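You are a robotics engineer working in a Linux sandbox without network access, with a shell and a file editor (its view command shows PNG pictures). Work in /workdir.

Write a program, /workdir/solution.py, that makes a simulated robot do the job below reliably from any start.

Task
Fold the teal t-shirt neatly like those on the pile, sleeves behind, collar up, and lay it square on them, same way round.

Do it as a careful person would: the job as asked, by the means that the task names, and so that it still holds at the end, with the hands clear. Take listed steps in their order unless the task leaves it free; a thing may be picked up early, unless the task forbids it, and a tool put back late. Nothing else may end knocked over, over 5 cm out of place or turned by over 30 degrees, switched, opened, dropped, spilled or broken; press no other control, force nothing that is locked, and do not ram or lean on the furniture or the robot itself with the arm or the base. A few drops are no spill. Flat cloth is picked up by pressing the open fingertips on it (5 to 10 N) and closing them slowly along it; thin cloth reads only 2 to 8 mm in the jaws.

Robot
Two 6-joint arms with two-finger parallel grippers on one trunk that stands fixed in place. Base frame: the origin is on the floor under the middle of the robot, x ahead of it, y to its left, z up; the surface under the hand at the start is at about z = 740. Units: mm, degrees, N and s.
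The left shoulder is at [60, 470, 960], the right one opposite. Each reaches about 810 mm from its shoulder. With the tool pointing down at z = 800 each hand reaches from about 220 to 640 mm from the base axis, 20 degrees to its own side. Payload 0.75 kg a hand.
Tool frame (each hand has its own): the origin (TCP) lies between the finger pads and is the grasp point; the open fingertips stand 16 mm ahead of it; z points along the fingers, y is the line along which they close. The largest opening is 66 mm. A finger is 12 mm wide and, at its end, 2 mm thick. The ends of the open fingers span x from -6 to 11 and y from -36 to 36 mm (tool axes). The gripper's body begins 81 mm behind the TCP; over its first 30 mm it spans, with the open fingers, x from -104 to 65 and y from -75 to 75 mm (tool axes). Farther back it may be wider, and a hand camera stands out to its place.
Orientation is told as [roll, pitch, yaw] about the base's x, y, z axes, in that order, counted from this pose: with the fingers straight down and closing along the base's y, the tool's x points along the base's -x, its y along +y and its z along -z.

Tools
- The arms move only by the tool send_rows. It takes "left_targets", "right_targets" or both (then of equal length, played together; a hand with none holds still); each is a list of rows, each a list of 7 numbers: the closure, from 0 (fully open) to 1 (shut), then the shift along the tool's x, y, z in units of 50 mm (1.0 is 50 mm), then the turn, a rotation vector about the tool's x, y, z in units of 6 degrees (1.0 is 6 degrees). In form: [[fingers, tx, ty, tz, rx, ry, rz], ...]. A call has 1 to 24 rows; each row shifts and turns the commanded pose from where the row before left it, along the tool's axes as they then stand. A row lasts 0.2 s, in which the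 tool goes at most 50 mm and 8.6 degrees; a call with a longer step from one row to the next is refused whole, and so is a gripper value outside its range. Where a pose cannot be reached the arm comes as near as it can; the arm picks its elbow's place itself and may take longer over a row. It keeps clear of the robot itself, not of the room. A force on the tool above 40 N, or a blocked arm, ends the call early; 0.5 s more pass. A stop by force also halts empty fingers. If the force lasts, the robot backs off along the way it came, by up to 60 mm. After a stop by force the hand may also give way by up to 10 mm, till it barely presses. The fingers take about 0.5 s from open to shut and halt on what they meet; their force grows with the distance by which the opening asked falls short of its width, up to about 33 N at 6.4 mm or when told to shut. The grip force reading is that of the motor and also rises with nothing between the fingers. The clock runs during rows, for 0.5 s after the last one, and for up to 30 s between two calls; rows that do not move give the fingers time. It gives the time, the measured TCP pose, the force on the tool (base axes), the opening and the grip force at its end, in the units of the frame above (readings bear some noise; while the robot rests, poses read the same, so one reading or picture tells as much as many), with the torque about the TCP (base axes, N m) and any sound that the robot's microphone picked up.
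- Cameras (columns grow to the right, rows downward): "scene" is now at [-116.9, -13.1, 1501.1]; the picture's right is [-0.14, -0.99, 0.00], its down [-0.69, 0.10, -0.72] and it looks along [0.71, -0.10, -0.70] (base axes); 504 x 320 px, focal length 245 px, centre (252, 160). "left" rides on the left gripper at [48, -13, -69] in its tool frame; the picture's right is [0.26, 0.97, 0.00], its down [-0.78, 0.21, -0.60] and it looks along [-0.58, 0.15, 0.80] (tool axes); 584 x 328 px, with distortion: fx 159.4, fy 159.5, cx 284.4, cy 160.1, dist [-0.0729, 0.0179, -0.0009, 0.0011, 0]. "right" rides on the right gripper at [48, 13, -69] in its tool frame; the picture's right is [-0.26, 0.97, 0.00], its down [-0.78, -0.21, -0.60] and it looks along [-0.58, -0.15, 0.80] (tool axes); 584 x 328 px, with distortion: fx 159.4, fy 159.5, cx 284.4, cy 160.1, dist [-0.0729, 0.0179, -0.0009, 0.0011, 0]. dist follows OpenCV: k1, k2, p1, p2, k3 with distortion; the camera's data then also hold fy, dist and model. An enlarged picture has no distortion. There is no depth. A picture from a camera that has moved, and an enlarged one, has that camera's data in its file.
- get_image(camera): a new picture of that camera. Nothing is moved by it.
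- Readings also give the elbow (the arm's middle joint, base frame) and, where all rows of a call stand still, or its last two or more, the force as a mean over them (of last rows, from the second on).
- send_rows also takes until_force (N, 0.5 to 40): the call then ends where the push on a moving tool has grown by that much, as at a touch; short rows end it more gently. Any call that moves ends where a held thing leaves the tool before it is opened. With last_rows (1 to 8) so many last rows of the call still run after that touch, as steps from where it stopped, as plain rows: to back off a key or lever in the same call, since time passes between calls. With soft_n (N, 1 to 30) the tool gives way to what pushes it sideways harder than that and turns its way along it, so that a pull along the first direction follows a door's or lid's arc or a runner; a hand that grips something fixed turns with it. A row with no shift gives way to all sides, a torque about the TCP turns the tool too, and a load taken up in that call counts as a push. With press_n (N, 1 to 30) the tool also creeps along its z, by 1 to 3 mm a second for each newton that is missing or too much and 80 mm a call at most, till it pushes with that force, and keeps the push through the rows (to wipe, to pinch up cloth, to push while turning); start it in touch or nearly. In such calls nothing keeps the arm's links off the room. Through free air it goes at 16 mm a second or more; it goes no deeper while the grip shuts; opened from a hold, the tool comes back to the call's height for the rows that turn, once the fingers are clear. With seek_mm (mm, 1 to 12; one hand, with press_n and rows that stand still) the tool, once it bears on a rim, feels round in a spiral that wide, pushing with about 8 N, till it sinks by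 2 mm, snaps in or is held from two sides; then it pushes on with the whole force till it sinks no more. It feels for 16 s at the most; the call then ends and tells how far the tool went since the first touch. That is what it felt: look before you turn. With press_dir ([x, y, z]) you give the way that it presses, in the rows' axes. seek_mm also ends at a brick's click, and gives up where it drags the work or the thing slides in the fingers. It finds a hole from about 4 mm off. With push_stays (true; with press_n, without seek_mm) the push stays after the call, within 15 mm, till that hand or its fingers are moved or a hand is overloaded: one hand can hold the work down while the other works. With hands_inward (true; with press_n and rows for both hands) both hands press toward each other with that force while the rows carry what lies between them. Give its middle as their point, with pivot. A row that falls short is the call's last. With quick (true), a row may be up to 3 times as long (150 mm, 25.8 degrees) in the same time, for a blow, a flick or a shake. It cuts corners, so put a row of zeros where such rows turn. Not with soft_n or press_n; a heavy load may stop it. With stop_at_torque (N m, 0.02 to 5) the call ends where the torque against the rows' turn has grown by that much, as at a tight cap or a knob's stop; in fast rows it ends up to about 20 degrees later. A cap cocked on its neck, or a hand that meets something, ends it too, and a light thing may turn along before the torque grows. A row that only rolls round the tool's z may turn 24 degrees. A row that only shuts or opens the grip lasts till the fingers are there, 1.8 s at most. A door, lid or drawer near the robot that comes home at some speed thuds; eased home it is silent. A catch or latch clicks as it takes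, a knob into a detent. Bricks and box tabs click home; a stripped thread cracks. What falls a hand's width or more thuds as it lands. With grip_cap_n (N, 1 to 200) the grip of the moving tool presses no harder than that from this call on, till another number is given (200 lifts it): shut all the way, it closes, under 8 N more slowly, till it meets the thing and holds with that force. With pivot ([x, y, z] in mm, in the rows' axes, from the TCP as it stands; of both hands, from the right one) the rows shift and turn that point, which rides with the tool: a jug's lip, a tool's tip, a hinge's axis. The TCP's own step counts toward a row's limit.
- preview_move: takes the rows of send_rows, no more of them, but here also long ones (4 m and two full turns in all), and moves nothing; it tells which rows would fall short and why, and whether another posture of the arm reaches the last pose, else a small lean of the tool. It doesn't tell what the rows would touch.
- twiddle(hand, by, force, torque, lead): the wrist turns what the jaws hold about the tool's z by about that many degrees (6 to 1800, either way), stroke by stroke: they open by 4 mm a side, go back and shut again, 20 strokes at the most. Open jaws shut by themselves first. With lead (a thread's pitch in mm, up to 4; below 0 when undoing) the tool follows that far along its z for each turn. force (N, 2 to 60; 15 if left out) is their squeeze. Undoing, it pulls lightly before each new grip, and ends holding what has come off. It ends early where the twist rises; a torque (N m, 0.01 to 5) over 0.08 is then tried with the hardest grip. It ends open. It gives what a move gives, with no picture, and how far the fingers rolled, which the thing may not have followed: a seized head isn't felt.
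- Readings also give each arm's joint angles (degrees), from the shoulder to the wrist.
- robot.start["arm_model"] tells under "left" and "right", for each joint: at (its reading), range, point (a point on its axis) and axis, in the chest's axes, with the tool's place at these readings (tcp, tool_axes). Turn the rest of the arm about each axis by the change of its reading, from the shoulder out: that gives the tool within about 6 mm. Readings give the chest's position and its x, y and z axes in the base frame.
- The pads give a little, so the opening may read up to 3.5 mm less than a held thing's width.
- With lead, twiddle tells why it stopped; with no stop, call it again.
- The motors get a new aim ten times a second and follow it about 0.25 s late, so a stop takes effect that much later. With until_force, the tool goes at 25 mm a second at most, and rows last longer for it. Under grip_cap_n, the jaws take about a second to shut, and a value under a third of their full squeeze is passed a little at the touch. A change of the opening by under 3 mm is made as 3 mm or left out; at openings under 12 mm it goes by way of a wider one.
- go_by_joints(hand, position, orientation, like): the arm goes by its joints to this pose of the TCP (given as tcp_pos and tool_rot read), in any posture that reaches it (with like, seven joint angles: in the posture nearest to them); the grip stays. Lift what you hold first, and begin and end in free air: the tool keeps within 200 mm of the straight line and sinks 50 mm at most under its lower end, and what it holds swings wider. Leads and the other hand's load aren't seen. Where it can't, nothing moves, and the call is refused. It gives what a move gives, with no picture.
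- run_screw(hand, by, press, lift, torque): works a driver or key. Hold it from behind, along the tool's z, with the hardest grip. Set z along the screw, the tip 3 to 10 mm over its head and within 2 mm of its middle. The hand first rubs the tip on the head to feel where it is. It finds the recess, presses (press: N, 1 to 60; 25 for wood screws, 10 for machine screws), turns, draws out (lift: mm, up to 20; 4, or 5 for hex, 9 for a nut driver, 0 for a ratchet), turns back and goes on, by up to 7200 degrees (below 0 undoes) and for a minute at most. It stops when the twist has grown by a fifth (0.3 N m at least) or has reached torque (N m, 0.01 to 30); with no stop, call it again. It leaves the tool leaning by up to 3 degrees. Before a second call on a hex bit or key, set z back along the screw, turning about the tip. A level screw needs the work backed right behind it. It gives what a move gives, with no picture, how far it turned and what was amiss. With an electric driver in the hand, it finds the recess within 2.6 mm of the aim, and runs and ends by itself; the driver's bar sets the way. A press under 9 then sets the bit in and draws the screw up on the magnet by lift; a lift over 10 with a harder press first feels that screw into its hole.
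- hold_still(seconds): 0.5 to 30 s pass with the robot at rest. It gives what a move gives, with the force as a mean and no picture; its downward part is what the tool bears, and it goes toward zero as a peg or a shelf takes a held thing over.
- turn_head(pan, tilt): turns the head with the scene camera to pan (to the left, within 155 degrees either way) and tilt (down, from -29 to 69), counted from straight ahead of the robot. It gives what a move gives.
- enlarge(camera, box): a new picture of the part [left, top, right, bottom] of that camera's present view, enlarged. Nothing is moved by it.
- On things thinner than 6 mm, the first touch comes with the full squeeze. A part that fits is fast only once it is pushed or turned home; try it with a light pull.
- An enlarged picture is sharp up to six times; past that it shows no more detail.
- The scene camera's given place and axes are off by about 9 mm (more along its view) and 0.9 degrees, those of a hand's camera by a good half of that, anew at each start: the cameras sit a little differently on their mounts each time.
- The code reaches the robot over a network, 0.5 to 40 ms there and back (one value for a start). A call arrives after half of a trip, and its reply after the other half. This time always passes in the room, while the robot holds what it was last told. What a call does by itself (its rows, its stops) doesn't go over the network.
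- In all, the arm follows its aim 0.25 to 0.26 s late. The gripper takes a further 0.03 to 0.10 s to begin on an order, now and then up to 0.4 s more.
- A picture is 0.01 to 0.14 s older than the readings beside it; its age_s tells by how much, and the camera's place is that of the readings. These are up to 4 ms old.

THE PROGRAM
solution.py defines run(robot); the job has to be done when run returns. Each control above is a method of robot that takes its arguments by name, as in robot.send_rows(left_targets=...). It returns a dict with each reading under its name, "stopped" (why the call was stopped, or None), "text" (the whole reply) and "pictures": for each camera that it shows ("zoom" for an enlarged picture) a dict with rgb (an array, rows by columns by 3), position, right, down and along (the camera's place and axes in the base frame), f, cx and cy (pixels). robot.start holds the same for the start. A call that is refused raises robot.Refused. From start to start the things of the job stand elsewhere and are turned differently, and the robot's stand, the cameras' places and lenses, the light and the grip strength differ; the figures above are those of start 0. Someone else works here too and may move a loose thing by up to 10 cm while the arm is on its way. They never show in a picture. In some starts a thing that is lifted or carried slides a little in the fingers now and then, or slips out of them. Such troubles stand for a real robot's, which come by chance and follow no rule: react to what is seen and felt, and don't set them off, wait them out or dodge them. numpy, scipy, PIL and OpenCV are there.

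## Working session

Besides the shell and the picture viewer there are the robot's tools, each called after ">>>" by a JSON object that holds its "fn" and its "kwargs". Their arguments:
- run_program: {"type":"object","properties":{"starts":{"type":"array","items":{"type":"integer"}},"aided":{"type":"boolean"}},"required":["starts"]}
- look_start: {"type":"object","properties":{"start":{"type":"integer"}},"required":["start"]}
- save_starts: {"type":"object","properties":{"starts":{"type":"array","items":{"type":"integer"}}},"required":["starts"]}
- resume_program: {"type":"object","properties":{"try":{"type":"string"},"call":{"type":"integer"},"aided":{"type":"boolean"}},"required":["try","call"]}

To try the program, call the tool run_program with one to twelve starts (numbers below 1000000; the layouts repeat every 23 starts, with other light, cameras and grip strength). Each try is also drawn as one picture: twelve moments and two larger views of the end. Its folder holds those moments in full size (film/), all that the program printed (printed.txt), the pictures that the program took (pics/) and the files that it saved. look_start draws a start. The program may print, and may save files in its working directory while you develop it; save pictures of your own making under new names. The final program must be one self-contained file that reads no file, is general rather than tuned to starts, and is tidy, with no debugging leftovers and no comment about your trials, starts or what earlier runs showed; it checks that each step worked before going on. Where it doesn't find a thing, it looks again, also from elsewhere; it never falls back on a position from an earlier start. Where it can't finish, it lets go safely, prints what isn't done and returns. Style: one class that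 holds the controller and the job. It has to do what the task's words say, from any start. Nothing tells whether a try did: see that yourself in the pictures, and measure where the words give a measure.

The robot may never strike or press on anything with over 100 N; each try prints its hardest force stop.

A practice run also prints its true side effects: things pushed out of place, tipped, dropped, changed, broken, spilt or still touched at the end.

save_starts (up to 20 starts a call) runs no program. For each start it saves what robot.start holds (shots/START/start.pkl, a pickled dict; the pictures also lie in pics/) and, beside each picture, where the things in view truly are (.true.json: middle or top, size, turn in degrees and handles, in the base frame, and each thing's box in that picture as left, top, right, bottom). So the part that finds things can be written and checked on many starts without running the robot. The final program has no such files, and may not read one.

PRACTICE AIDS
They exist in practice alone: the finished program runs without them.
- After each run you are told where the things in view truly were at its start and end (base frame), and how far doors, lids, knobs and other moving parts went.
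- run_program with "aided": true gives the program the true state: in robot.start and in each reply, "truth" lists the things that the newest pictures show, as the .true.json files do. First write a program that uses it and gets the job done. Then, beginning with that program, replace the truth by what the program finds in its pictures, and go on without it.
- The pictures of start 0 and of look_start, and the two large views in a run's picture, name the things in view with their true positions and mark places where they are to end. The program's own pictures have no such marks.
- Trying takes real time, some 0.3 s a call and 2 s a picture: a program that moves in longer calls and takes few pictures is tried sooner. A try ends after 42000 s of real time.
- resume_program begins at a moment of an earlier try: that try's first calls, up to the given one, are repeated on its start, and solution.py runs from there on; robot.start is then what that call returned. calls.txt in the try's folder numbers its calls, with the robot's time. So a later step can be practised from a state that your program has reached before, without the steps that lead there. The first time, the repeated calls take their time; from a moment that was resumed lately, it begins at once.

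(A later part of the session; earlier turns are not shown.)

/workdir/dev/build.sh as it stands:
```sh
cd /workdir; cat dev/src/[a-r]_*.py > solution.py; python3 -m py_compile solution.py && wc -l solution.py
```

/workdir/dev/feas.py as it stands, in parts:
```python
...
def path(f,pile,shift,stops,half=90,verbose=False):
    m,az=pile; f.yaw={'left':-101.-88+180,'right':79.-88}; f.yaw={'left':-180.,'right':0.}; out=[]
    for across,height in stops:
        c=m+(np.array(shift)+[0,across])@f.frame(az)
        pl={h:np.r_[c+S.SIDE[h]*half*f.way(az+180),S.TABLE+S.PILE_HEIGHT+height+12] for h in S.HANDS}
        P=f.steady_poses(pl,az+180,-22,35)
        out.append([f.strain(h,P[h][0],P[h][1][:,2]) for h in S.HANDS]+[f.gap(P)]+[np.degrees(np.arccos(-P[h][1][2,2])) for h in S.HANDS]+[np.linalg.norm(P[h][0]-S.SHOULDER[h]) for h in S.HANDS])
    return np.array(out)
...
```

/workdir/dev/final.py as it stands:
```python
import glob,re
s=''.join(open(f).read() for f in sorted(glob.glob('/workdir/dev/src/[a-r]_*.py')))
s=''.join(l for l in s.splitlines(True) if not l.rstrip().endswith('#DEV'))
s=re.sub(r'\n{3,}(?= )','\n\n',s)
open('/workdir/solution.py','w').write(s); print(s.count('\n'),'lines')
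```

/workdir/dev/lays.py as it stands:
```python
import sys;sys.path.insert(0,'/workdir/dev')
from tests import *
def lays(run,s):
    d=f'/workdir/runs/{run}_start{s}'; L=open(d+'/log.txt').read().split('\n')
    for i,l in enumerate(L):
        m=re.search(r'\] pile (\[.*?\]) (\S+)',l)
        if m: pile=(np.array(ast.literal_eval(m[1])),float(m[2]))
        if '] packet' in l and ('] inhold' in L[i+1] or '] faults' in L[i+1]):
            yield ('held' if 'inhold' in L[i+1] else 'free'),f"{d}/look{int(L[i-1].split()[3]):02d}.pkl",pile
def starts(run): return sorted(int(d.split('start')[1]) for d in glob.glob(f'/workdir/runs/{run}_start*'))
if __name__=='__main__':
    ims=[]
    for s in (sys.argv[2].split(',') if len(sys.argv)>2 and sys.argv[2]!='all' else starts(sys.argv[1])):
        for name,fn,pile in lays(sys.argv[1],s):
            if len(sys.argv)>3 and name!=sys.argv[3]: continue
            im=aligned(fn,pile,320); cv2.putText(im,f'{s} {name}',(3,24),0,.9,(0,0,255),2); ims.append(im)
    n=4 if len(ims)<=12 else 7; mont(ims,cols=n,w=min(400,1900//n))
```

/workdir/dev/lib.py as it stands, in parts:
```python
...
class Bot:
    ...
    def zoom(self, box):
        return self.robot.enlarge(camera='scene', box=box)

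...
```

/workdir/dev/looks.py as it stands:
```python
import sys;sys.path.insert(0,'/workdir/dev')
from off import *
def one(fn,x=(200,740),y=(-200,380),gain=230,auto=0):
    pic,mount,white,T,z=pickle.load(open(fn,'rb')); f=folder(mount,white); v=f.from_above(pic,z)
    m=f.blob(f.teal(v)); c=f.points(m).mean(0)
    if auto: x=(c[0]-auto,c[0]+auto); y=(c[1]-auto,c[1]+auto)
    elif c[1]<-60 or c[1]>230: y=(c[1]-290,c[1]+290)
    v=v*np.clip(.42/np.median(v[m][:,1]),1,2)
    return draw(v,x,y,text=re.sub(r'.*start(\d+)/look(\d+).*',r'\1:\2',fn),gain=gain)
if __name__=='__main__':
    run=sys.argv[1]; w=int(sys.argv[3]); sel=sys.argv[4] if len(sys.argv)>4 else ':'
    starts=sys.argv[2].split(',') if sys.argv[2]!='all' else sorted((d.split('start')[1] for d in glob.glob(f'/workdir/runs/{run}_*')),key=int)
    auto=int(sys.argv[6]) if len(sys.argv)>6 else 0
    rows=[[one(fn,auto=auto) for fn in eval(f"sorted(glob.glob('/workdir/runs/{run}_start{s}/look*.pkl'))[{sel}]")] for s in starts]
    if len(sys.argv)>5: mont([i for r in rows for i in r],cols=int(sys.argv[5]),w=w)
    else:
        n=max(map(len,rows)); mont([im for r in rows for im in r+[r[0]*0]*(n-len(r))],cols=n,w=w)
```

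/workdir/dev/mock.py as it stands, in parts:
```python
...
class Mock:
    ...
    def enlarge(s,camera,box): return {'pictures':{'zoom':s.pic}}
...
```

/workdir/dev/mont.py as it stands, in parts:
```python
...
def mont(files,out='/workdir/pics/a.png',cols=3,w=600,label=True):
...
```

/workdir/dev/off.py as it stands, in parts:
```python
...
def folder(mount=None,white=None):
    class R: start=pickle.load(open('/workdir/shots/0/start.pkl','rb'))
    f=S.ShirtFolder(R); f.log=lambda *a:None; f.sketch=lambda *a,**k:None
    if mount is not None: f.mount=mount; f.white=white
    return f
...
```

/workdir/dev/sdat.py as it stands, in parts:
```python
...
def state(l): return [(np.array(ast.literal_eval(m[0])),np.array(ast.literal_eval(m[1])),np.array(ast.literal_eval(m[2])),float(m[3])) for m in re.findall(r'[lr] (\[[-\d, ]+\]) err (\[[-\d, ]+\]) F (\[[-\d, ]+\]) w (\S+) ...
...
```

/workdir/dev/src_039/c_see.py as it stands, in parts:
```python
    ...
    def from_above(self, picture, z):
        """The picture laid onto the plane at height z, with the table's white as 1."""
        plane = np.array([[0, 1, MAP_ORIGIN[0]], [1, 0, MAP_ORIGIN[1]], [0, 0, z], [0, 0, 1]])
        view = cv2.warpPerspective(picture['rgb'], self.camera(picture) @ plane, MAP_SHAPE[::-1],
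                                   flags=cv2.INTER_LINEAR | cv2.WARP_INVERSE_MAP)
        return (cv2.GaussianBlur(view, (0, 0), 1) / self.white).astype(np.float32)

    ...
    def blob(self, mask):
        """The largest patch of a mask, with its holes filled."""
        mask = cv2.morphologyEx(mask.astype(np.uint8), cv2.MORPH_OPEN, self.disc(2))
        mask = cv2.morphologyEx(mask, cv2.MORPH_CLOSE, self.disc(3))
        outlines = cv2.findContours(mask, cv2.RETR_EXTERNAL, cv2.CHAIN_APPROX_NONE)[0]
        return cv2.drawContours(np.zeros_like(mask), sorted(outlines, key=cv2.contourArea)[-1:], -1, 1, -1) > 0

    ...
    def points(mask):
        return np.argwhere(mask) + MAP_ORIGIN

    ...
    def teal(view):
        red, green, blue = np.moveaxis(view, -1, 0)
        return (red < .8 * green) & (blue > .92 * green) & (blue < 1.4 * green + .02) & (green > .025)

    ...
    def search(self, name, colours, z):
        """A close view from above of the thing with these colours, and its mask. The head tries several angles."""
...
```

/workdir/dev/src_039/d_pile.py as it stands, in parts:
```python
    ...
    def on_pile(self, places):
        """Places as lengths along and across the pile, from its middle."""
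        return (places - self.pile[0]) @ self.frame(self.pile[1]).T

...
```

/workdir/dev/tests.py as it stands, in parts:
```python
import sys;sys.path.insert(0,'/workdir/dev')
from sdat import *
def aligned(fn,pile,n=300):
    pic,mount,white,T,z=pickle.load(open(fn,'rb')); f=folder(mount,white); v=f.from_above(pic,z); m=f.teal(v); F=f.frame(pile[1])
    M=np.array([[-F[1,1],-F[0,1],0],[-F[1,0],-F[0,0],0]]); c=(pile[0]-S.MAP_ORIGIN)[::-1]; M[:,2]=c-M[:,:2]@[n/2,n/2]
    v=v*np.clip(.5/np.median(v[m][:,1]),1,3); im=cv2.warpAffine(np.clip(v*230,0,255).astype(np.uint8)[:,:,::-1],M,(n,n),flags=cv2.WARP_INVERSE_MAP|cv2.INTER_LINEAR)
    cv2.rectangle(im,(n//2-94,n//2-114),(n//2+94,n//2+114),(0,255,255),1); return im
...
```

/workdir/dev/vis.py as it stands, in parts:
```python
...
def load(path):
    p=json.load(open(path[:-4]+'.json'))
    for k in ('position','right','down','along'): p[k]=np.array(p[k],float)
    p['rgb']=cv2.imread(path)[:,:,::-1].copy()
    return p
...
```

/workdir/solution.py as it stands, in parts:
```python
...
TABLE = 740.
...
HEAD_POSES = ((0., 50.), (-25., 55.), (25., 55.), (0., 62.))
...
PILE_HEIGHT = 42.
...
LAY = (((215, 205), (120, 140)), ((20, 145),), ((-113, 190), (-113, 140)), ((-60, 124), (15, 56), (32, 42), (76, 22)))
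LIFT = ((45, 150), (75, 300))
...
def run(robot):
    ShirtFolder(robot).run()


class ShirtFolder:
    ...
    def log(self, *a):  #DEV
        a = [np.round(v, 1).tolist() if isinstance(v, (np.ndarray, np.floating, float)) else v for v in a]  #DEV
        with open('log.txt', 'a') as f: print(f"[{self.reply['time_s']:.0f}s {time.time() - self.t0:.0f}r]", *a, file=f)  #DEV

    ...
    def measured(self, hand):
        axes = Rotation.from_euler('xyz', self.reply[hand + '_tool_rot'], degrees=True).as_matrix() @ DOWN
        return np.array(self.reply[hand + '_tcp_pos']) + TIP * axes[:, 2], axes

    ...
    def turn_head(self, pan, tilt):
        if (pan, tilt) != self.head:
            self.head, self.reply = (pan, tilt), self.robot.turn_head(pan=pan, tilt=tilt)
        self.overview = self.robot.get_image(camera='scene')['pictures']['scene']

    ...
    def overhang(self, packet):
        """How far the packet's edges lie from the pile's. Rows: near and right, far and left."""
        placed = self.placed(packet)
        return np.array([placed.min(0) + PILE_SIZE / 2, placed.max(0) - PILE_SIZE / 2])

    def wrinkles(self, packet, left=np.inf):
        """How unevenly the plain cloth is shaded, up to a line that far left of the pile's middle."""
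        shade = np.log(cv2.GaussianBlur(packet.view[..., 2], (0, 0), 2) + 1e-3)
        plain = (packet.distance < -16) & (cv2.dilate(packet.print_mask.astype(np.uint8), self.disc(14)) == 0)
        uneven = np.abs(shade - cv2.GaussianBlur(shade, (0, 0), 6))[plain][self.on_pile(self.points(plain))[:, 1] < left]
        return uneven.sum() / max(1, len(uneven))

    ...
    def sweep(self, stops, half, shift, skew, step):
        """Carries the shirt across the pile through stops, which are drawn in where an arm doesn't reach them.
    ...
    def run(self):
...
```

```bash
cd /workdir && cat > dev/x2.py <<'E'
import pickle,glob,sys
pic,mount,white,T,z=pickle.load(open('runs/039_start35/look05.pkl','rb'))
src=''.join(open(f).read() for f in sorted(glob.glob('dev/src/[a-r]_*.py')))
src=src.replace("ShirtFolder(robot).run()","X(robot).experiment()")
src+=f'''

class X(ShirtFolder):
    v = {{}}
    def carry(self, *stops, steady=None, **kw):
        for s in stops:
            high = np.interp(s['z'] - TABLE - PILE_HEIGHT, (22, 140), (0, 1))
            s['azimuth'] += self.v.get('az', 0) * high + self.v.get('azlow', 0) * (1 - high)
        return super().carry(*stops, steady=self.v.get('steady', steady), **kw)
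    def experiment(self):
        self.turn_head(*HEAD_POSES[0]); self.white = np.array({white.tolist()}); self.mount = np.array({mount.tolist()})
        self.pile = np.array([327.7, -173.9]), -14.; self.yaw = dict(left=-179.5, right=.5); self.opening = dict(left=0, right=0)
        self.aim = dict(left=(np.array([422., 189, 1109]), self.measured('left')[1]), right=(np.array([422., 12, 1126]), self.measured('right')[1]))
        first = True
        for name, v in (('base', {{}}), ('az+8', dict(az=8)), ('az-8', dict(az=-8)), ('half-8', dict(half=-8)), ('lean0', dict(steady=(0, 35))), ('half+7', dict(half=7)), ('base2', {{}})):
            self.v = v; half = 88.5 + v.get('half', 0); shift = np.array([v.get('along', 0), 0.]); skew = v.get('skew', 0)
            self.log('test', name)
            self.sweep([*(() if first else LIFT), (250, 295)], half, shift, skew, 46); first = False
            for stops in LAY:
                self.sweep(stops, half, shift, skew, 30)
                if name == 'base': self.robot.enlarge(camera='scene', box=[210, 120, 400, 290])
            packet = self.packet(); self.log('inhold', self.overhang(packet), self.wrinkles(packet, 25) * 1000)
'''
open('solution.py','w').write(src); compile(src,'s','exec')
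E
python3 dev/x2.py
```

```text
(no output)
```

>>> {"fn": "resume_program", "kwargs": {"try": "039_start35", "call": 104}}

```text
start 35: the program ran to its end; ended at 234 s after 56 calls; force stops 0; side effects: crew pile was pushed out of place; crew tee is still touched; picture: runs/040_start35/film.png
truly, at the start (base frame, mm): teal crew t-shirt middle [439.0, 64.0, 768.0], its own corners (two of the hem, then the upper outer ends) [[374.0, 65.0, 742.0], [424.0, -11.0, 742.0], [461.0, -30.0, 741.0], [375.0, 132.0, 741.0]], the middle of its top edge [541.0, 71.0, 742.0], 20% lying open; folded red crew t-shirt middle [327.0, -251.0, 771.0], turned -80.0 degrees; folded blue crew t-shirt middle [341.0, -251.0, 750.0], turned -83.0 degrees
truly, at the end (base frame, mm): teal crew t-shirt middle [349.0, -156.0, 795.0], its own corners (two of the hem, then the upper outer ends) [[463.0, -132.0, 787.0], [425.0, -176.0, 785.0], [406.0, -102.0, 783.0], [356.0, -203.0, 799.0]], the middle of its top edge [456.0, -183.0, 788.0], 25% lying open; folded red crew t-shirt middle [330.0, -173.0, 771.0], turned -105.0 degrees; folded blue crew t-shirt middle [338.0, -183.0, 750.0], turned -107.0 degrees
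```

```bash
cd /workdir && grep -E "test|inhold" runs/040_start35/log.txt | cut -c1-150; ls runs/040_start35/pics | grep zoom | grep png | head -20; python3 - <<'E'
import sys;sys.path.insert(0,'/workdir/dev'); sys.argv=['x']
import subprocess; subprocess.run('sh dev/build.sh',shell=True)
from tests import *
ims=[]; pile=(np.array([327.7,-173.9]),-14.)
for l in open('runs/040_start35/log.txt'):
    if '] test' in l: name=l.split()[3]
    if '] look' in l:
        im=aligned(f"runs/040_start35/look{int(l.split()[3]):02d}.pkl",pile,340); cv2.putText(im,name,(3,24),0,.9,(0,0,255),2); ims.append(im)
ims.append(ims[0]*0)
for p in sorted(glob.glob('runs/040_start35/pics/*zoom.png'))[:4]:
    ims.append(cv2.resize(cv2.imread(p),(340,340)))
mont(ims,cols=4,w=420)
E
```

```text
[144s 9r] test base
[158s 141r] inhold [[29.4, 28.5], [25.3, 3.9]] 16.700000762939453
[158s 141r] test az+8
[171s 270r] inhold [[24.1, 24.9], [17.7, 4.9]] 24.200000762939453
[171s 270r] test az-8
[184s 414r] inhold [[30.6, 19.0], [18.7, 6.1]] 14.899999618530273
[184s 414r] test half-8
[196s 531r] inhold [[27.2, 24.4], [14.6, 5.1]] 27.700000762939453
[196s 531r] test lean0
[210s 671r] inhold [[17.5, 16.4], [7.4, 3.2]] 23.0
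[210s 671r] test half+7
[222s 838r] inhold [[25.7, 26.1], [22.7, 9.3]] 14.5
[222s 838r] test base2
[234s 954r] inhold [[26.1, 26.7], [21.4, 6.4]] 16.5
127_zoom.png
134_zoom.png
136_zoom.png
138_zoom.png
140_zoom.png
142_zoom.png
150_zoom.png
158_zoom.png
166_zoom.png
174_zoom.png
182_zoom.png
190_zoom.png
1003 solution.py
```

View /workdir/pics/a.png

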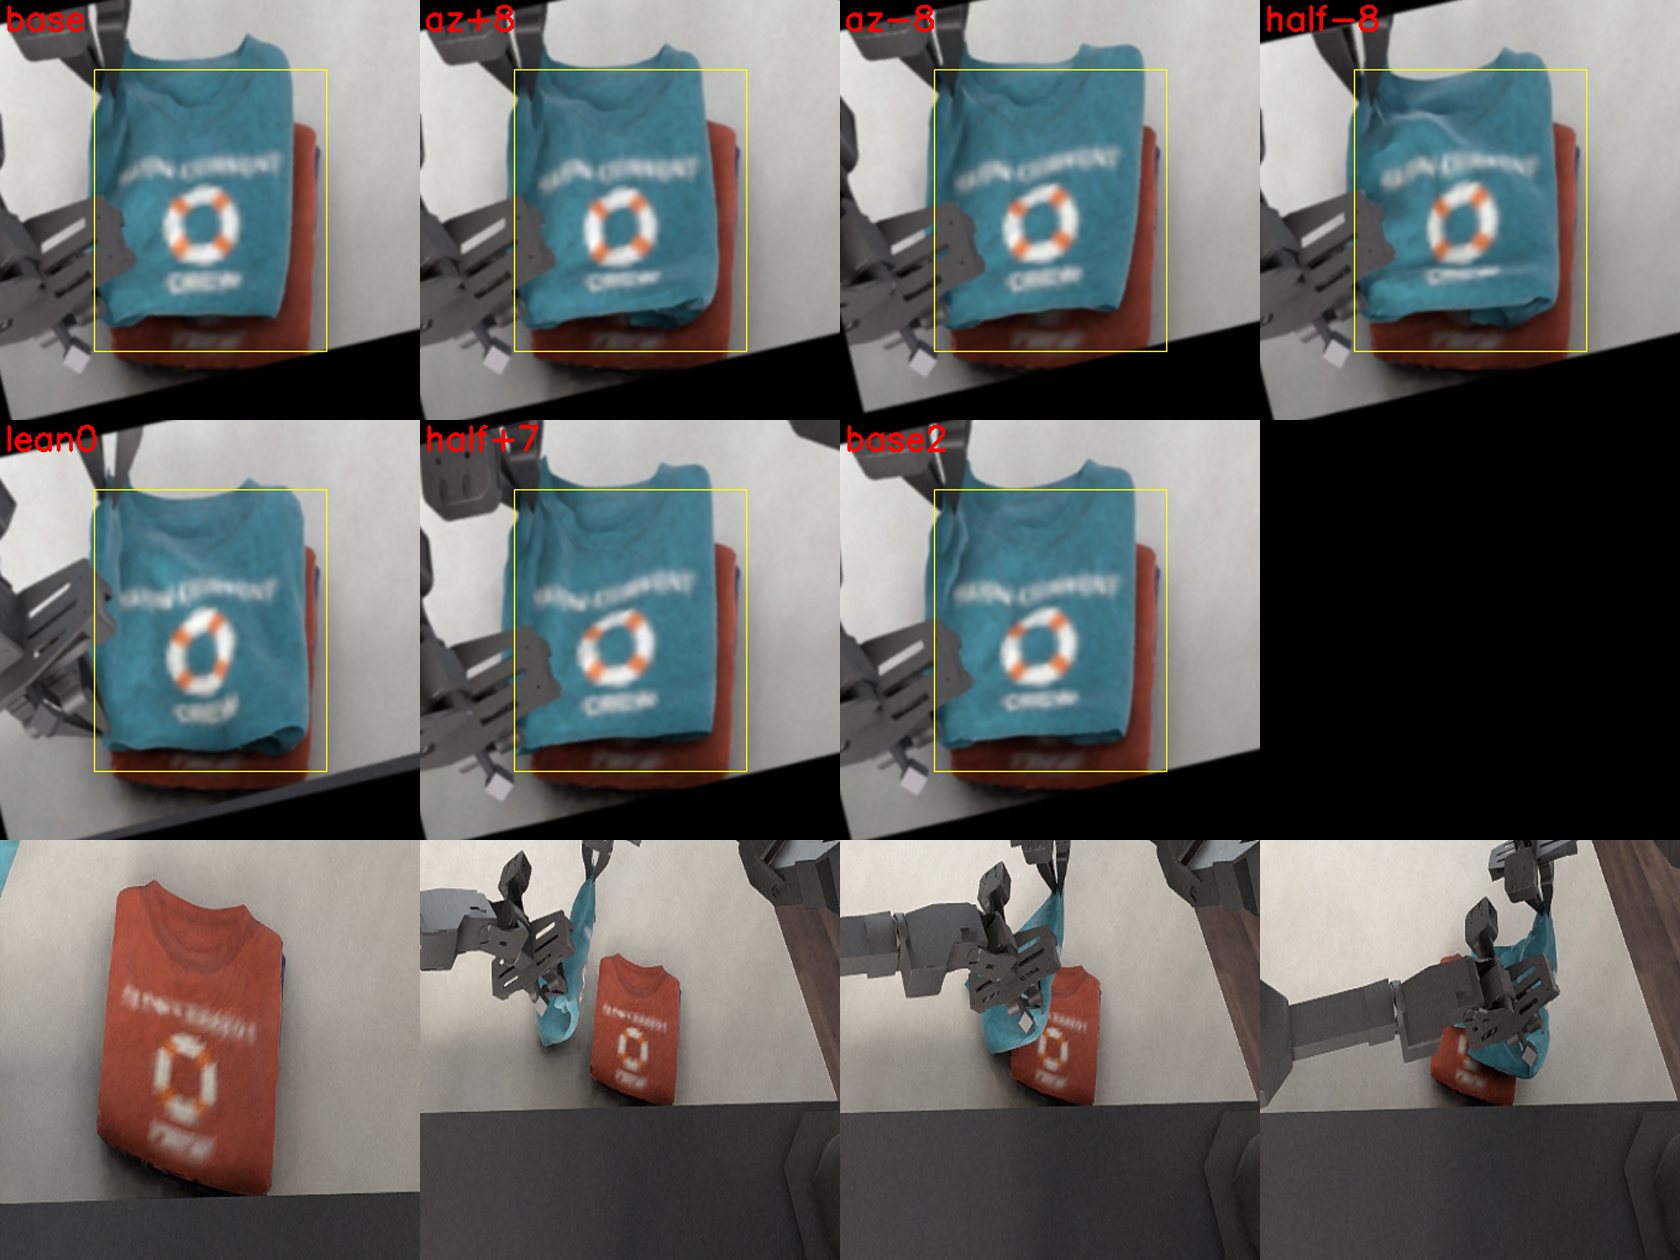

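```bash
cd /workdir && cat dev/sdat.py | head -30; cat > dev/sides.py <<'E'
import sys;sys.path.insert(0,'/workdir/dev')
from lays import *
def pk(fn,pile):
    pic,mount,white,T,z=pickle.load(open(fn,'rb')); f=folder(mount,white); f.pile=pile
    v=f.from_above(pic,z); m=f.blob(f.teal(v)); P=f.on_pile(f.points(m))
    ins=cv2.distanceTransform(m.astype(np.uint8),cv2.DIST_L2,5)
    pr=f.on_pile(f.points((v[...,0]>1.9*np.median(v[...,0][m]))&(v[...,0]>.75*v[...,1])&(ins>6)))
    def e(a,b,s): return np.median([s*(s*P[np.abs(P[:,1]-c)<3,0]).max(initial=0) for c in range(a,b+1,5)])
    return np.array([e(35,70,-1),e(-15,15,-1),e(-60,-30,-1),e(-15,15,1),e(-65,-50,1),pr[:,0].mean() if len(pr) else 0])
if __name__=='__main__':
  for run in sys.argv[1:]:
    for s in starts(run):
        L=open(f'/workdir/runs/{run}_start{s}/log.txt').read().split('\n'); pile=(np.array([327.7,-173.9]),-14.); t=''
        for i,l in enumerate(L):
            m=re.search(r'\] pile (\[.*?\]) (\S+)',l)
            if m: pile=(np.array(ast.literal_eval(m[1])),float(m[2]))
            if '] test' in l: t=l.split('test')[1]
            if '] packet' in l and ('] inhold' in L[i+1] or '] faults' in L[i+1]):
                free='] faults' in L[i+1]
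                print(run,f'{s:2d}',*[f'{v:5.0f}' for v in pk(f"/workdir/runs/{run}_start{s}/look{int(L[i-1].split()[3]):02d}.pkl",pile)],'free '+re.search(r'fill \S+',L[i+1])[0] if free else t)
E
echo "      nearL nearM nearR neck farR print"; python3 dev/sides.py 037 039 040
```

```text
import sys;sys.path.insert(0,'/workdir/dev')
from decide import *
import looks as LK
def events(run):
  for d in sorted(glob.glob(f'/workdir/runs/{run}_*'),key=lambda d:int(re.search(r'start(\d+)',d)[1])):
    L=open(d+'/log.txt').read().split('\n'); k=0
    for i,l in enumerate(L):
        if '] hanging' not in l: continue
        a=[j for j in range(i) if '] look' in L[j]][-1]; b=[j for j in range(i,len(L)) if '] look' in L[j]][0]
        t=float(re.match(r'\[(\d+)s',l)[1]); C=[float(c.split()[1]) for c in open(d+'/calls.txt') if 'enlarge' in c]; Z=sorted(glob.glob(d+'/pics/*zoom.png'))
        z=[j for j in range(len(C)) if abs(C[j]-t)<1.6]
        yield types.SimpleNamespace(tag=d.split('start')[1]+'abcd'[k],d=d,L=L[a:b+3],before=f"{d}/look{int(L[a].split()[3]):02d}.pkl",after=f"{d}/look{int(L[b].split()[3]):02d}.pkl",hang=Z[z[0]] if z and z[0]<len(Z) else None,variant=[l for l in L if 'variant' in l][0][-1] if any('variant' in l for l in L) else '')
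        k+=1
def state(l): return [(np.array(ast.literal_eval(m[0])),np.array(ast.literal_eval(m[1])),np.array(ast.literal_eval(m[2])),float(m[3])) for m in re.findall(r'[lr] (\[[-\d, ]+\]) err (\[[-\d, ]+\]) F (\[[-\d, ]+\]) w (\S+)',l)]
if __name__=='__main__':
  for e in events(sys.argv[1]):
    i=[k for k,l in enumerate(e.L) if '] hanging' in l][0]; half=float(e.L[i].split()[3]); C=[state(l) for l in e.L if '] carried' in l]; n=len([l for l in e.L[:i] if '] carried' in l])
    sp=lambda c:round(np.linalg.norm((c[0][0]-c[1][0])[:2])-2*half)
    E=state([l for l in e.L if '] eased' in l][0]); P=state([l for l in e.L if '] pressed' in l][-1])
    pile=re.search(r'pile (\[.*?\] \S+)',e.L[i+1])[1]
    pin=[l for l in e.L if '] pinch ' in l][0].split('pinch')[1].replace('.0,',',')
    print(e.tag,'v'+e.variant,round(half),'gap',sp(P),sp(E),[sp(c) for c in C[:n]],[sp(c) for c in C[n:]],'w',E[0][3],E[1][3],'>',C[-1][0][3],C[-1][1][3],'dz',[int(c[0][0][2]-c[1][0][2]) for c in C[n:]],pile)
      nearL nearM nearR neck farR print
037  4  -113  -103  -108    98   110   -33  lay [0.8, 0.0] 0
037  4  -112  -101  -108    98   110   -27 free fill 85.5
037  6  -115  -110  -108    93   107   -28  lay [0.2, 0.0] 0
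037  6  -108  -107  -108    93   107   -25 free fill 90.6
037  6  -113  -101  -102   100   129   -20  lay [0.3, 0.0] 0
037  6  -106   -99  -101   102   127   -17 free fill 87.6
037  8  -119  -119  -127    87    97   -33  lay [-0.1, 0.0] 0
037  8  -122  -122  -125    83    96   -34 free fill 91.8
037  9   -96   -88  -100   103   129    21  lay [0.1, 0.0] 0
037  9  -101  -103  -116   103   108     9  lay [-3.4, -8.3] -12.7
037  9  -102  -105  -117   102   108   -29 free fill 92.6
037 10  -116  -105  -100    98   121   -26  lay [0.4, 0.0] 0
037 10  -104  -100  -100    98   104   -19 free fill 86.3
037 11   -97   -98  -103   105   125   -26  lay [-0.4, 0.0] 0
037 11  -104  -109  -118    96   109   -31  lay [-3.2, -6.3] -10.1
037 11  -101  -108  -119    96   112   -23 free fill 89.7
037 12   -98   -94   -92   111   136   -22  lay [0.5, 0.0] 0
037 12  -105  -104  -105   104   126   -30  lay [-4.5, -11.8] -18.0
037 12  -105  -103  -105   101   122   -28 free fill 85.9
037 12   -97   -95   -91   122   139   -13  lay [1.0, 0.0] 0
037 12  -103  -101  -100   104   131   -17  lay [-4.0, -5.9] -18.0
037 12  -109  -104  -104   103   127   -22  lay [-7.3, -6.7] -24.0
037 12  -106  -105  -104   102   127   -20 free fill 84.3
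037 15  -110  -102   -96   100   120    23  lay [0.0, 0.0] 0
037 15  -105   -97   -96   103   115   -17 free fill 91.9
037 15  -114  -104  -102    93   120    24  lay [-0.5, 0.0] 0
037 15  -111  -103  -103    94   110   -19 free fill 89.3
037 17  -111  -110  -124    85   107   -25  lay [1.0, 0.0] 0
037 17  -108  -110  -123    96   106   -23 free fill 92.0
037 19  -101  -100  -110   102    82   -31  lay [1.3, 0.0] 0
037 19  -107  -115  -119    86    73   -40  lay [-2.7, -2.5] -14.2
037 19  -104  -114  -120    86    89   -34 free fill 83.3
037 19  -100   -91  -111    98    90   -15  lay [0.5, 0.0] 0
037 19   -98   -92  -112    98   103   -13 free fill 91.4
037 24  -104  -102  -108   105   112   -30  lay [0.0, 0.0] 0
037 24  -101  -101  -109   107   114   -26 free fill 91.4
037 24  -104   -96   -99   110   118   -24  lay [0.2, 0.0] 0
037 24  -103   -95   -99   111   119   -21 free fill 90.9
037 33  -118  -112  -114    96   127   -26  lay [-0.6, 0.0] 0
037 33  -113  -113  -115    87   118   -27 free fill 86.5
039 20  -108  -104  -116   101   119   -27  lay [-0.1, 0.0] 0
039 20  -113  -108  -120    97   112   -29  lay [-1.2, -3.0] -3.4
039 20  -109  -108  -120    93   109   -29 free fill 92.2
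039 21  -105  -102  -103   100   116   -23  lay [0.8, 0.0] 0
039 21  -101  -102  -103   101   109   -20 free fill 92.5
039 22  -102  -100  -107   104   112   -25  lay [0.2, 0.0] 0
039 22  -102  -100  -108   103   111   -23 free fill 90.6
039 23  -111  -109  -118    95   103   -28  lay [1.2, 0.0] 0
039 23  -109  -106  -110    97   102   -23  lay [1.2, -4.0] 0.3
039 23  -102  -102  -110    99   104   -20 free fill 90.7
039 35   -97   -94   -86   115   147    -9  lay [-0.3, 0.0] 0
039 35  -105  -101   -96   106   130   -18  lay [-5.3, -8.1] -16.0
039 35  -109  -107  -104    95   116   -25  lay [-9.0, -8.1] -24.0
039 35  -109  -107  -104    97   114   -23 free fill 86.0
039 36  -106  -104  -111   102   114   -24  lay [0.3, 0.0] 0
039 36  -111  -107  -120   102   107   -26  lay [-1.5, 11.3] -5.9
039 36  -106  -104  -121    95   106   -23 free fill 88.1
039 37  -101  -100  -114    96   116   -26  lay [0.4, 0.0] 0
039 37  -101  -102  -115    97   114   -27 free fill 90.3
039 38  -107  -106  -107    98   121    23  lay [0.2, 0.0] 0
039 38  -106  -104  -107    99   110   -17 free fill 94.2
039 39  -104  -103  -109    98   113   -23  lay [0.9, 0.0] 0
039 39  -100  -101  -110    96   106   -19 free fill 90.0
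039 40  -108  -107  -116    93   108   -28  lay [0.9, 0.0] 0
039 40  -103  -105  -116    94   102   -24 free fill 93.4
039 41  -102   -98   -92    97   131    27  lay [0.2, 0.0] 0
039 41  -106  -108  -110    96   106    17  lay [-3.2, -7.0] -10.9
039 41  -104  -107  -110    96   106   -23 free fill 93.0
039 42  -110  -110  -110    96   104   -21  lay [0.2, 0.0] 0
039 42  -106  -108  -110    96   104   -16 free fill 88.9
040 35   -88   -85   -85   122   130    -8  base
040 35   -90   -93   -91   117   114    -5  az+8
040 35   -89   -81   -79   118   133    -5  az-8
040 35   -86   -90   -89   111   122     0  half-8
040 35   -96   -98   -99   108   116    -6  lean0
040 35   -91   -87   -88   117   132    -8  half+7
040 35   -88   -86   -90   118   130    -5  base2
```

```bash
cd /workdir && head -9 runs/040_start35/log.txt | cut -c1-200; grep -A6 'test lean0' runs/040_start35/log.txt | cut -c1-200; python3 - <<'E'
import sys;sys.path.insert(0,'/workdir/dev'); sys.argv=['x']
from lays import *
ims=[]
for run,s in (('036',12),('037',12),('039',35)):
    for name,fn,pile in lays(run,s):
        im=aligned(fn,pile,340); cv2.putText(im,f'{run} {name}',(3,24),0,.9,(0,0,255),2); ims.append(im)
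mont(ims,cols=6,w=320)
E
```

```text
[144s 9r] test base
[150s 60r] carried | l [303, 86, 1072] err [0, -4, -16] F [3, -2, 0] w 3.3 g 33 | r [468, 50, 1090] err [-6, 3, -17] F [-6, -3, -2] w 4.4 g 33
[152s 79r] carried | l [271, -34, 924] err [0, 2, -14] F [0, 2, -1] w 3.3 g 33 | r [445, -74, 923] err [2, 5, -16] F [-4, -4, -1] w 4.4 g 33
[153s 90r] carried | l [249, -130, 925] err [2, 3, -17] F [-1, 4, -1] w 3.3 g 33 | r [420, -170, 923] err [1, 6, -20] F [-3, -3, -1] w 4.4 g 33
[156s 111r] carried | l [220, -261, 919] err [5, 0, -20] F [0, 4, 0] w 3.3 g 33 | r [387, -297, 921] err [1, 7, -20] F [1, 0, 0] w 4.4 g 33
[158s 137r] carried | l [257, -85, 806] err [-3, -7, -18] F [1, -3, 1] w 3.3 g 33 | r [436, -116, 806] err [4, 6, -18] F [-5, -5, 1] w 4.4 g 33
[158s 141r] look 1 area 31422 print 4332 None
[158s 141r] packet [354.0, -165.5] -10.7 None None
[158s 141r] inhold [[29.4, 28.5], [25.3, 3.9]] 16.700000762939453
[196s 531r] test lean0
[201s 579r] carried | l [305, 86, 1075] err [2, -4, -16] F [4, -2, 1] w 2.9 g 33 | r [470, 47, 1076] err [-4, 0, -19] F [-4, -4, -3] w 4.2 g 33
[203s 599r] carried | l [274, -32, 925] err [4, 4, -13] F [-1, 2, 0] w 2.9 g 33 | r [445, -70, 928] err [2, 9, -14] F [0, 0, 1] w 4.2 g 33
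[205s 614r] carried | l [247, -132, 925] err [0, 1, -15] F [-2, 3, 0] w 2.9 g 33 | r [418, -167, 912] err [-1, 9, -29] F [4, 3, 0] w 4.2 g 33
[207s 639r] carried | l [211, -264, 918] err [-4, -3, -19] F [-3, 6, 1] w 2.6 g 33 | r [383, -296, 928] err [-3, 8, -22] F [-2, -1, 0] w 4.0 g 33
[210s 668r] carried | l [258, -80, 800] err [-2, -1, -23] F [2, -4, -2] w 2.6 g 34 | r [436, -116, 808] err [4, 6, -19] F [-4, -2, 1] w 4.2 g 33
[210s 671r] look 5 area 34348 print 4041 None
```

View /workdir/pics/a.png

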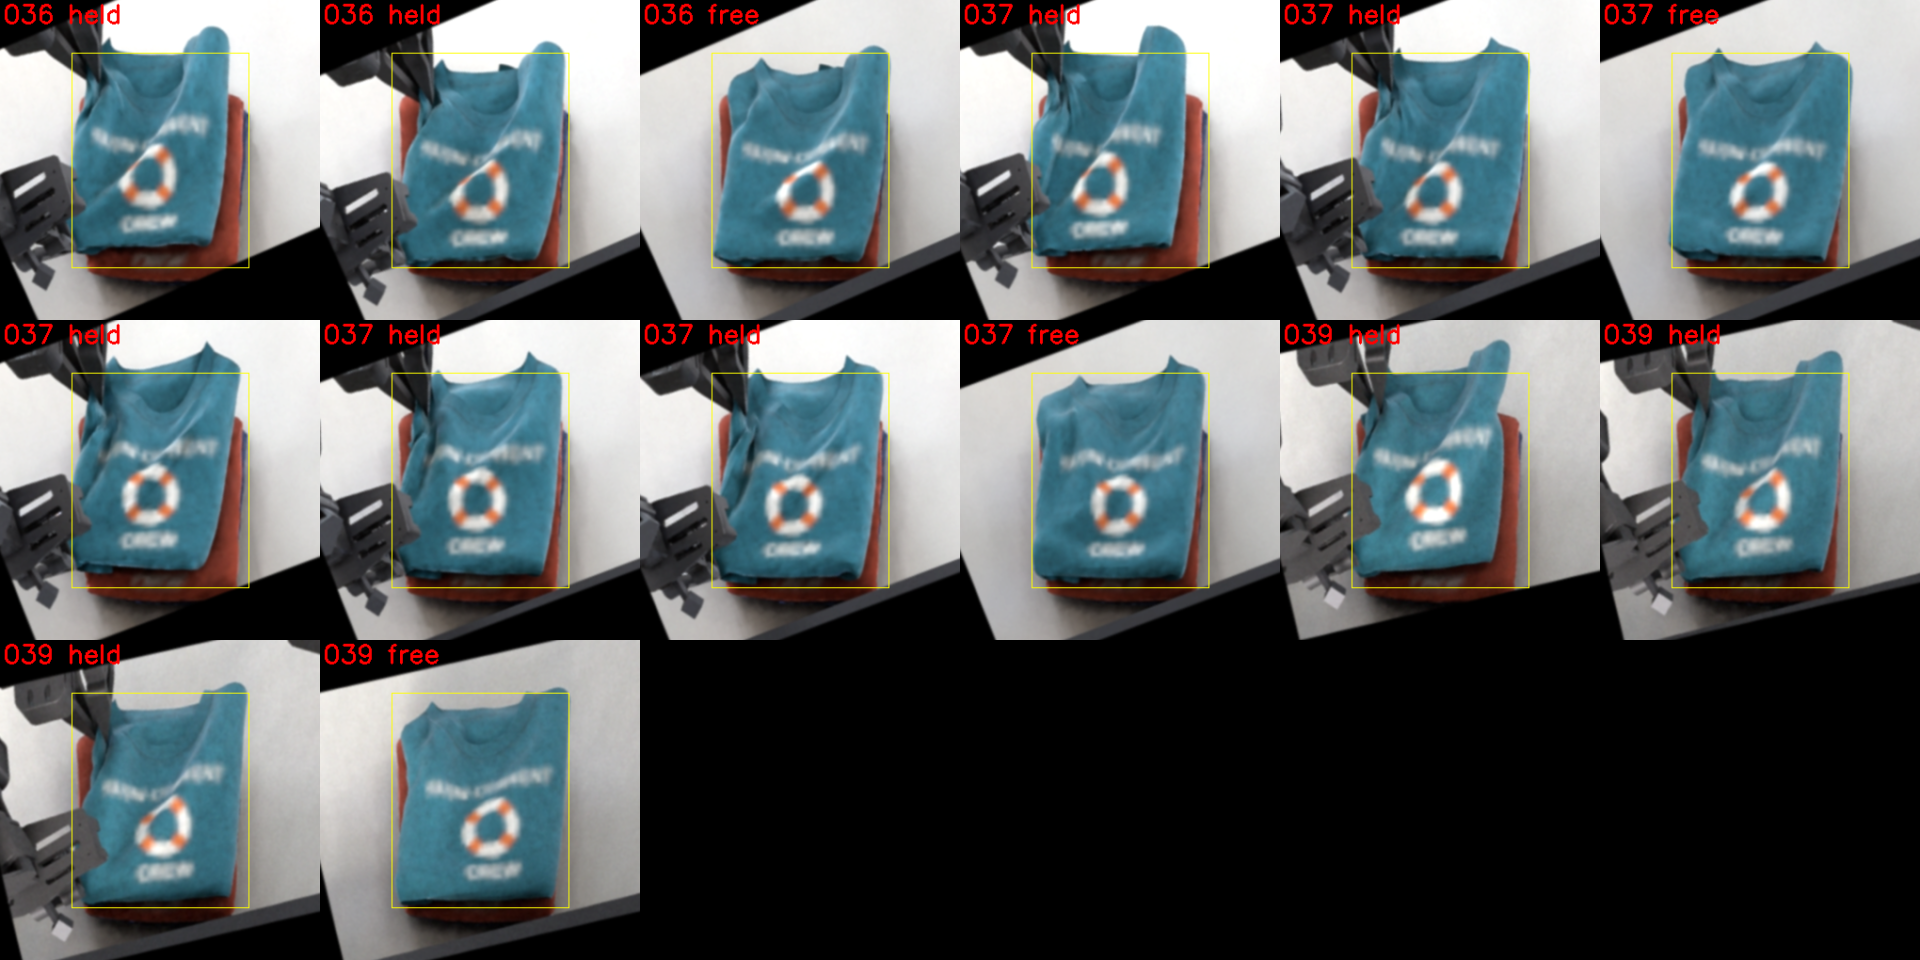

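```bash
cd /workdir && cat > dev/sides2.py <<'E'
import sys;sys.path.insert(0,'/workdir/dev')
from lays import *
def pk(fn,pile):
    pic,mount,white,T,z=pickle.load(open(fn,'rb')); f=folder(mount,white); f.pile=pile
    v=f.from_above(pic,z); m=f.blob(f.teal(v)); P=f.on_pile(f.points(m))
    def e(a,b,s,k=0): return np.median([s*(s*P[np.abs(P[:,1-k]-c)<3,k]).max(initial=0) for c in range(a,b+1,5)])
    return dict(Ln=e(-85,-55,1,1),Lf=e(50,80,1,1),Rn=e(-85,-55,-1,1),Rf=e(50,80,-1,1),neck=e(-15,15,1),farR=e(-65,-50,1),farL=e(62,75,1))
if __name__=='__main__':
  f=folder(np.zeros(6),np.ones(3)); R=[]
  for run in sys.argv[1:]:
    for s in starts(run):
        L=open(f'/workdir/runs/{run}_start{s}/log.txt').read().split('\n'); pile=(np.array([327.7,-173.9]),-14.); t=''
        for i,l in enumerate(L):
            m=re.search(r'\] pile (\[.*?\]) (\S+)',l)
            if m: pile=(np.array(ast.literal_eval(m[1])),float(m[2]))
            if '] carried' in l: st=state(l)
            if '] packet' in l and '] faults' in L[i+1]:
                f.pile=pile; h=[f.on_pile(c[0][:2]) for c in st]; d=pk(f"/workdir/runs/{run}_start{s}/look{int(L[i-1].split()[3]):02d}.pkl",pile)
                fill=float(re.search(r'fill (\S+)',L[i+1])[1]); R.append([h[1][1]-h[0][1],d['Lf']-d['Ln'],d['Rf']-d['Rn'],d['farR']-d['farL'],fill,*pile[0],pile[1]])
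                print(run,f"{s:2d} L{s%23:2d} pile {pile[0][0]:.0f} {pile[0][1]:.0f} {pile[1]:4.0f} hands {h[0][1]:3.0f} {h[1][1]:3.0f} z {st[0][0][2]} {st[1][0][2]} | left {d['Ln']:4.0f} {d['Lf']:4.0f} right {d['Rn']:4.0f} {d['Rf']:4.0f} | slantL {d['Lf']-d['Ln']:4.0f} slantR {d['Rf']-d['Rn']:4.0f} far {d['farL']:4.0f} {d['neck']:4.0f} {d['farR']:4.0f} fill {fill}")
  R=np.array(R); print(R.mean(0).round(1),R.std(0).round(1)); print(np.corrcoef(R.T).round(2))
E
python3 dev/sides2.py 036 037 038 039 | sort -k3,4 -s | cut -c1-170
```

```text
[[ 1.    0.22 -0.29  0.13 -0.28  0.36 -0.43 -0.57]
[  -7.9   -4.2   -3.     2.3   89.7  402.  -184.7  -18.5] [ 4.2  6.   6.5 10.8  2.8 56.2 38.7 16.6]
 [-0.28  0.09  0.25 -0.34  1.   -0.12  0.11  0.28]
 [ 0.36  0.31  0.26 -0.2  -0.12  1.   -0.04 -0.34]
 [-0.57 -0.01  0.4  -0.08  0.28 -0.34  0.87  1.  ]]
 [-0.43 -0.06  0.41 -0.    0.11 -0.04  1.    0.87]
 [ 0.22  1.    0.24 -0.14  0.09  0.31 -0.06 -0.01]
 [-0.29  0.24  1.   -0.27  0.25  0.26  0.41  0.4 ]
 [ 0.13 -0.14 -0.27  1.   -0.34 -0.2  -0.   -0.08]
038  0 L 0 pile 388 -215  -31 hands  79  67 z 793 795 | left   95   90 right  -79  -79 | slantL   -5 slantR   -1 far  100   92  112 fill 86.5
038  0 L 0 pile 386 -208  -31 hands  76  69 z 795 794 | left   99   93 right  -83  -88 | slantL   -6 slantR   -6 far  110   91  100 fill 90.2
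039 23 L 0 pile 380 -213  -25 hands  77  63 z 799 792 | left   93   84 right  -82  -96 | slantL  -10 slantR  -15 far   96   99  104 fill 90.7
036 24 L 1 pile 343 -194  -11 hands  81  71 z 799 794 | left  107   95 right  -74  -82 | slantL  -12 slantR   -8 far  115  106  109 fill 93.2
037 24 L 1 pile 339 -192  -12 hands  77  69 z 805 793 | left  105   92 right  -83  -88 | slantL  -13 slantR   -5 far  111  107  114 fill 91.4
037 24 L 1 pile 338 -195  -14 hands  77  70 z 796 790 | left  103   96 right  -80  -84 | slantL   -7 slantR   -4 far  120  111  119 fill 90.9
038  1 L 1 pile 333 -185   -7 hands  77  69 z 797 795 | left  104   93 right  -86  -84 | slantL  -11 slantR    2 far  109   97  103 fill 89.7
038  1 L 1 pile 336 -185  -11 hands  76  66 z 799 795 | left  100   83 right  -97  -98 | slantL  -17 slantR   -1 far  104   93  104 fill 89.8
036  2 L 2 pile 329 -240  -31 hands  77  71 z 796 797 | left   91   95 right  -89  -97 | slantL    4 slantR   -8 far  110  100  105 fill 90.9
038  2 L 2 pile 329 -240  -31 hands  78  69 z 796 797 | left   94   93 right  -92  -99 | slantL   -2 slantR   -7 far  104   95  105 fill 91.6
038  2 L 2 pile 329 -239  -32 hands  78  69 z 798 797 | left   94   96 right  -90  -92 | slantL    1 slantR   -3 far  112   99  104 fill 91.8
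038  3 L 3 pile 380 -155   -1 hands  81  66 z 806 798 | left   88   92 right  -83  -80 | slantL    4 slantR    3 far  109   95  105 fill 88.3
037  4 L 4 pile 505 -224  -42 hands  73  71 z 806 799 | left   91   92 right  -95 -102 | slantL    2 slantR   -7 far  112   98  110 fill 85.5
038  5 L 5 pile 431 -231  -50 hands  77  68 z 808 790 | left   94   83 right -100  -94 | slantL  -11 slantR    6 far  109  102  103 fill 85.0
038  5 L 5 pile 409 -244  -52 hands  72  69 z 809 792 | left   90   79 right -103 -107 | slantL  -12 slantR   -4 far  101  101   95 fill 91.0
036  6 L 6 pile 455 -190  -25 hands  78  66 z 795 796 | left   92   90 right -101  -95 | slantL   -2 slantR    6 far  105   95  106 fill 91.0
037  6 L 6 pile 463 -194  -30 hands  71  70 z 796 797 | left   90   97 right  -93  -92 | slantL    7 slantR    0 far  100   93  107 fill 90.6
037  6 L 6 pile 475 -191  -30 hands  69  66 z 796 798 | left   86   90 right  -99  -96 | slantL    5 slantR    3 far  110  102  127 fill 87.6
036  7 L 7 pile 368 -194  -12 hands  78  69 z 801 808 | left   98  100 right  -82  -86 | slantL    2 slantR   -5 far  107   93  102 fill 89.0
038  7 L 7 pile 367 -194  -13 hands  76  70 z 798 797 | left   89   90 right  -82  -87 | slantL    1 slantR   -6 far  103   92  102 fill 89.5
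038  7 L 7 pile 367 -194  -13 hands  79  70 z 802 798 | left   96   92 right  -81  -86 | slantL   -4 slantR   -5 far  110   94  104 fill 93.6
036 31 L 8 pile 501 -215  -38 hands  71  71 z 801 801 | left   97  100 right  -97 -104 | slantL    3 slantR   -7 far  103   87   96 fill 89.0
037  8 L 8 pile 502 -204  -43 hands  77  67 z 809 802 | left   98   90 right  -96  -98 | slantL   -8 slantR   -3 far   91   83   96 fill 91.8
037  9 L 9 pile 387 -139    1 hands  70  66 z 803 802 | left   93   91 right  -82  -84 | slantL   -2 slantR   -2 far  103  102  108 fill 92.6
038  9 L 9 pile 387 -153    0 hands  73  63 z 805 799 | left   96   95 right  -88  -87 | slantL   -1 slantR    1 far  100   93  100 fill 91.5
038  9 L 9 pile 383 -155    0 hands  71  61 z 805 802 | left   89   94 right  -88  -85 | slantL    5 slantR    3 far  104   94   98 fill 90.4
036 33 L10 pile 416 -238  -38 hands  75  68 z 806 797 | left   90   85 right  -86 -100 | slantL   -5 slantR  -14 far  103  109  110 fill 88.1
037 10 L10 pile 419 -234  -36 hands  72  70 z 805 798 | left   91   97 right  -75  -86 | slantL    6 slantR  -11 far  107   98  104 fill 86.3
037 33 L10 pile 415 -238  -34 hands  75  70 z 801 797 | left   83   89 right  -76  -80 | slantL    6 slantR   -4 far   95   87  118 fill 86.5
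036 11 L11 pile 429 -177  -10 hands  73  66 z 802 800 | left   95   98 right  -82  -82 | slantL    3 slantR    1 far   84   82  110 fill 87.5
037 11 L11 pile 434 -152   -4 hands  71  62 z 800 796 | left   88   77 right  -78  -82 | slantL  -11 slantR   -3 far   94   96  112 fill 89.7
038 11 L11 pile 429 -176  -11 hands  76  67 z 800 800 | left   97   94 right  -78  -82 | slantL   -3 slantR   -4 far  105  100  112 fill 92.2
038 11 L11 pile 429 -175  -11 hands  71  65 z 804 803 | left   94   90 right  -92  -83 | slantL   -4 slantR    8 far  101   91  107 fill 91.4
036 12 L12 pile 329 -162  -23 hands  64  56 z 802 794 | left   88   75 right  -75  -92 | slantL  -13 slantR  -16 far   90   92  112 fill 82.9
037 12 L12 pile 329 -164  -21 hands  63  57 z 803 798 | left   96   78 right  -78  -96 | slantL  -18 slantR  -18 far  102  101  122 fill 85.9
037 12 L12 pile 329 -164  -21 hands  70  62 z 800 797 | left   92   88 right  -72  -86 | slantL   -5 slantR  -14 far   94  102  127 fill 84.3
039 35 L12 pile 328 -174  -14 hands  65  62 z 802 792 | left   88   82 right  -82  -92 | slantL   -6 slantR  -10 far   88   97  114 fill 86.0
038 13 L13 pile 518 -243  -53 hands  69  71 z 808 804 | left   97   93 right  -87 -100 | slantL   -4 slantR  -14 far  111   90  102 fill 86.2
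038 13 L13 pile 514 -237  -56 hands  68  70 z 799 797 | left   93   86 right -103 -101 | slantL   -8 slantR    2 far   92   87  102 fill 86.1
039 36 L13 pile 523 -252  -54 hands  76  79 z 800 798 | left  101   95 right  -85  -98 | slantL   -7 slantR  -13 far  107   95  106 fill 88.1
036 14 L14 pile 354 -240  -28 hands  81  68 z 797 796 | left   97   95 right  -87  -96 | slantL   -2 slantR   -8 far  103   97  104 fill 94.5
038 14 L14 pile 354 -240  -28 hands  79  70 z 799 796 | left  104   95 right  -95  -98 | slantL   -9 slantR   -4 far  108   96  109 fill 92.1
039 37 L14 pile 353 -241  -28 hands  82  69 z 798 798 | left  105   96 right  -92  -94 | slantL   -9 slantR   -2 far  113   97  114 fill 90.3
037 15 L15 pile 383 -142   -6 hands  80  68 z 798 798 | left   97   95 right  -80  -80 | slantL   -3 slantR    0 far  108  103  115 fill 91.9
037 15 L15 pile 383 -142   -6 hands  78  69 z 797 797 | left  101   93 right  -85  -84 | slantL   -7 slantR    1 far  105   94  110 fill 89.3
039 38 L15 pile 385 -139   -6 hands  80  75 z 803 798 | left   98  101 right  -85  -80 | slantL    3 slantR    4 far  108   99  110 fill 94.2
038 16 L16 pile 351 -153   -8 hands  80  68 z 805 799 | left  104   89 right  -77  -83 | slantL  -15 slantR   -5 far  102   96  126 fill 83.2
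038 16 L16 pile 357 -148   -6 hands  78  73 z 804 798 | left   95   90 right  -77  -87 | slantL   -6 slantR   -9 far  115   94  113 fill 91.2
039 39 L16 pile 347 -153   -4 hands  80  74 z 800 797 | left  102   92 right  -82  -82 | slantL  -10 slantR   -0 far  106   96  106 fill 90.0
036 17 L17 pile 448 -140   -7 hands  77  63 z 801 800 | left   98   92 right  -81  -86 | slantL   -6 slantR   -5 far  105  100  111 fill 93.0
037 17 L17 pile 466 -142  -15 hands  77  67 z 795 795 | left  102   94 right  -89  -84 | slantL   -8 slantR    5 far  108   96  106 fill 92.0
039 40 L17 pile 467 -138  -18 hands  78  66 z 799 801 | left   99   95 right  -86  -87 | slantL   -4 slantR   -1 far  108   94  102 fill 93.4
036 18 L18 pile 404 -134   10 hands  82  69 z 802 804 | left  100   93 right  -77  -77 | slantL   -7 slantR   -0 far  111   93  100 fill 90.4
038 18 L18 pile 409 -136    7 hands  77  63 z 800 804 | left   97   93 right  -83  -76 | slantL   -4 slantR    7 far  110   99  103 fill 89.8
039 41 L18 pile 405 -125    6 hands  71  62 z 802 806 | left   94   89 right  -91  -84 | slantL   -5 slantR    7 far   97   96  106 fill 93.0
036 19 L19 pile 460 -136    0 hands  82  72 z 803 802 | left  106  108 right  -82  -80 | slantL    2 slantR    2 far  124  100  114 fill 89.5
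037 19 L19 pile 460 -133   -1 hands  82  71 z 801 800 | left  107  103 right  -85  -85 | slantL   -4 slantR    0 far  111   86   89 fill 83.3
037 19 L19 pile 462 -137   -4 hands  80  70 z 798 801 | left  105  108 right  -81  -80 | slantL    3 slantR    1 far  116   98  103 fill 91.4
039 42 L19 pile 462 -136    0 hands  81  73 z 803 803 | left  104  106 right  -90  -78 | slantL    2 slantR   12 far  114   96  104 fill 88.9
039 20 L20 pile 421 -214  -27 hands  70  64 z 796 798 | left   86   89 right  -90  -91 | slantL    3 slantR   -1 far  100   93  109 fill 92.2
039 21 L21 pile 344 -170   -8 hands  78  69 z 798 798 | left  103   94 right  -78  -89 | slantL   -9 slantR  -11 far  109  101  109 fill 92.5
039 22 L22 pile 400 -139    3 hands  82  68 z 805 802 | left  103   95 right  -85  -81 | slantL   -9 slantR    4 far  115  103  111 fill 90.6
```

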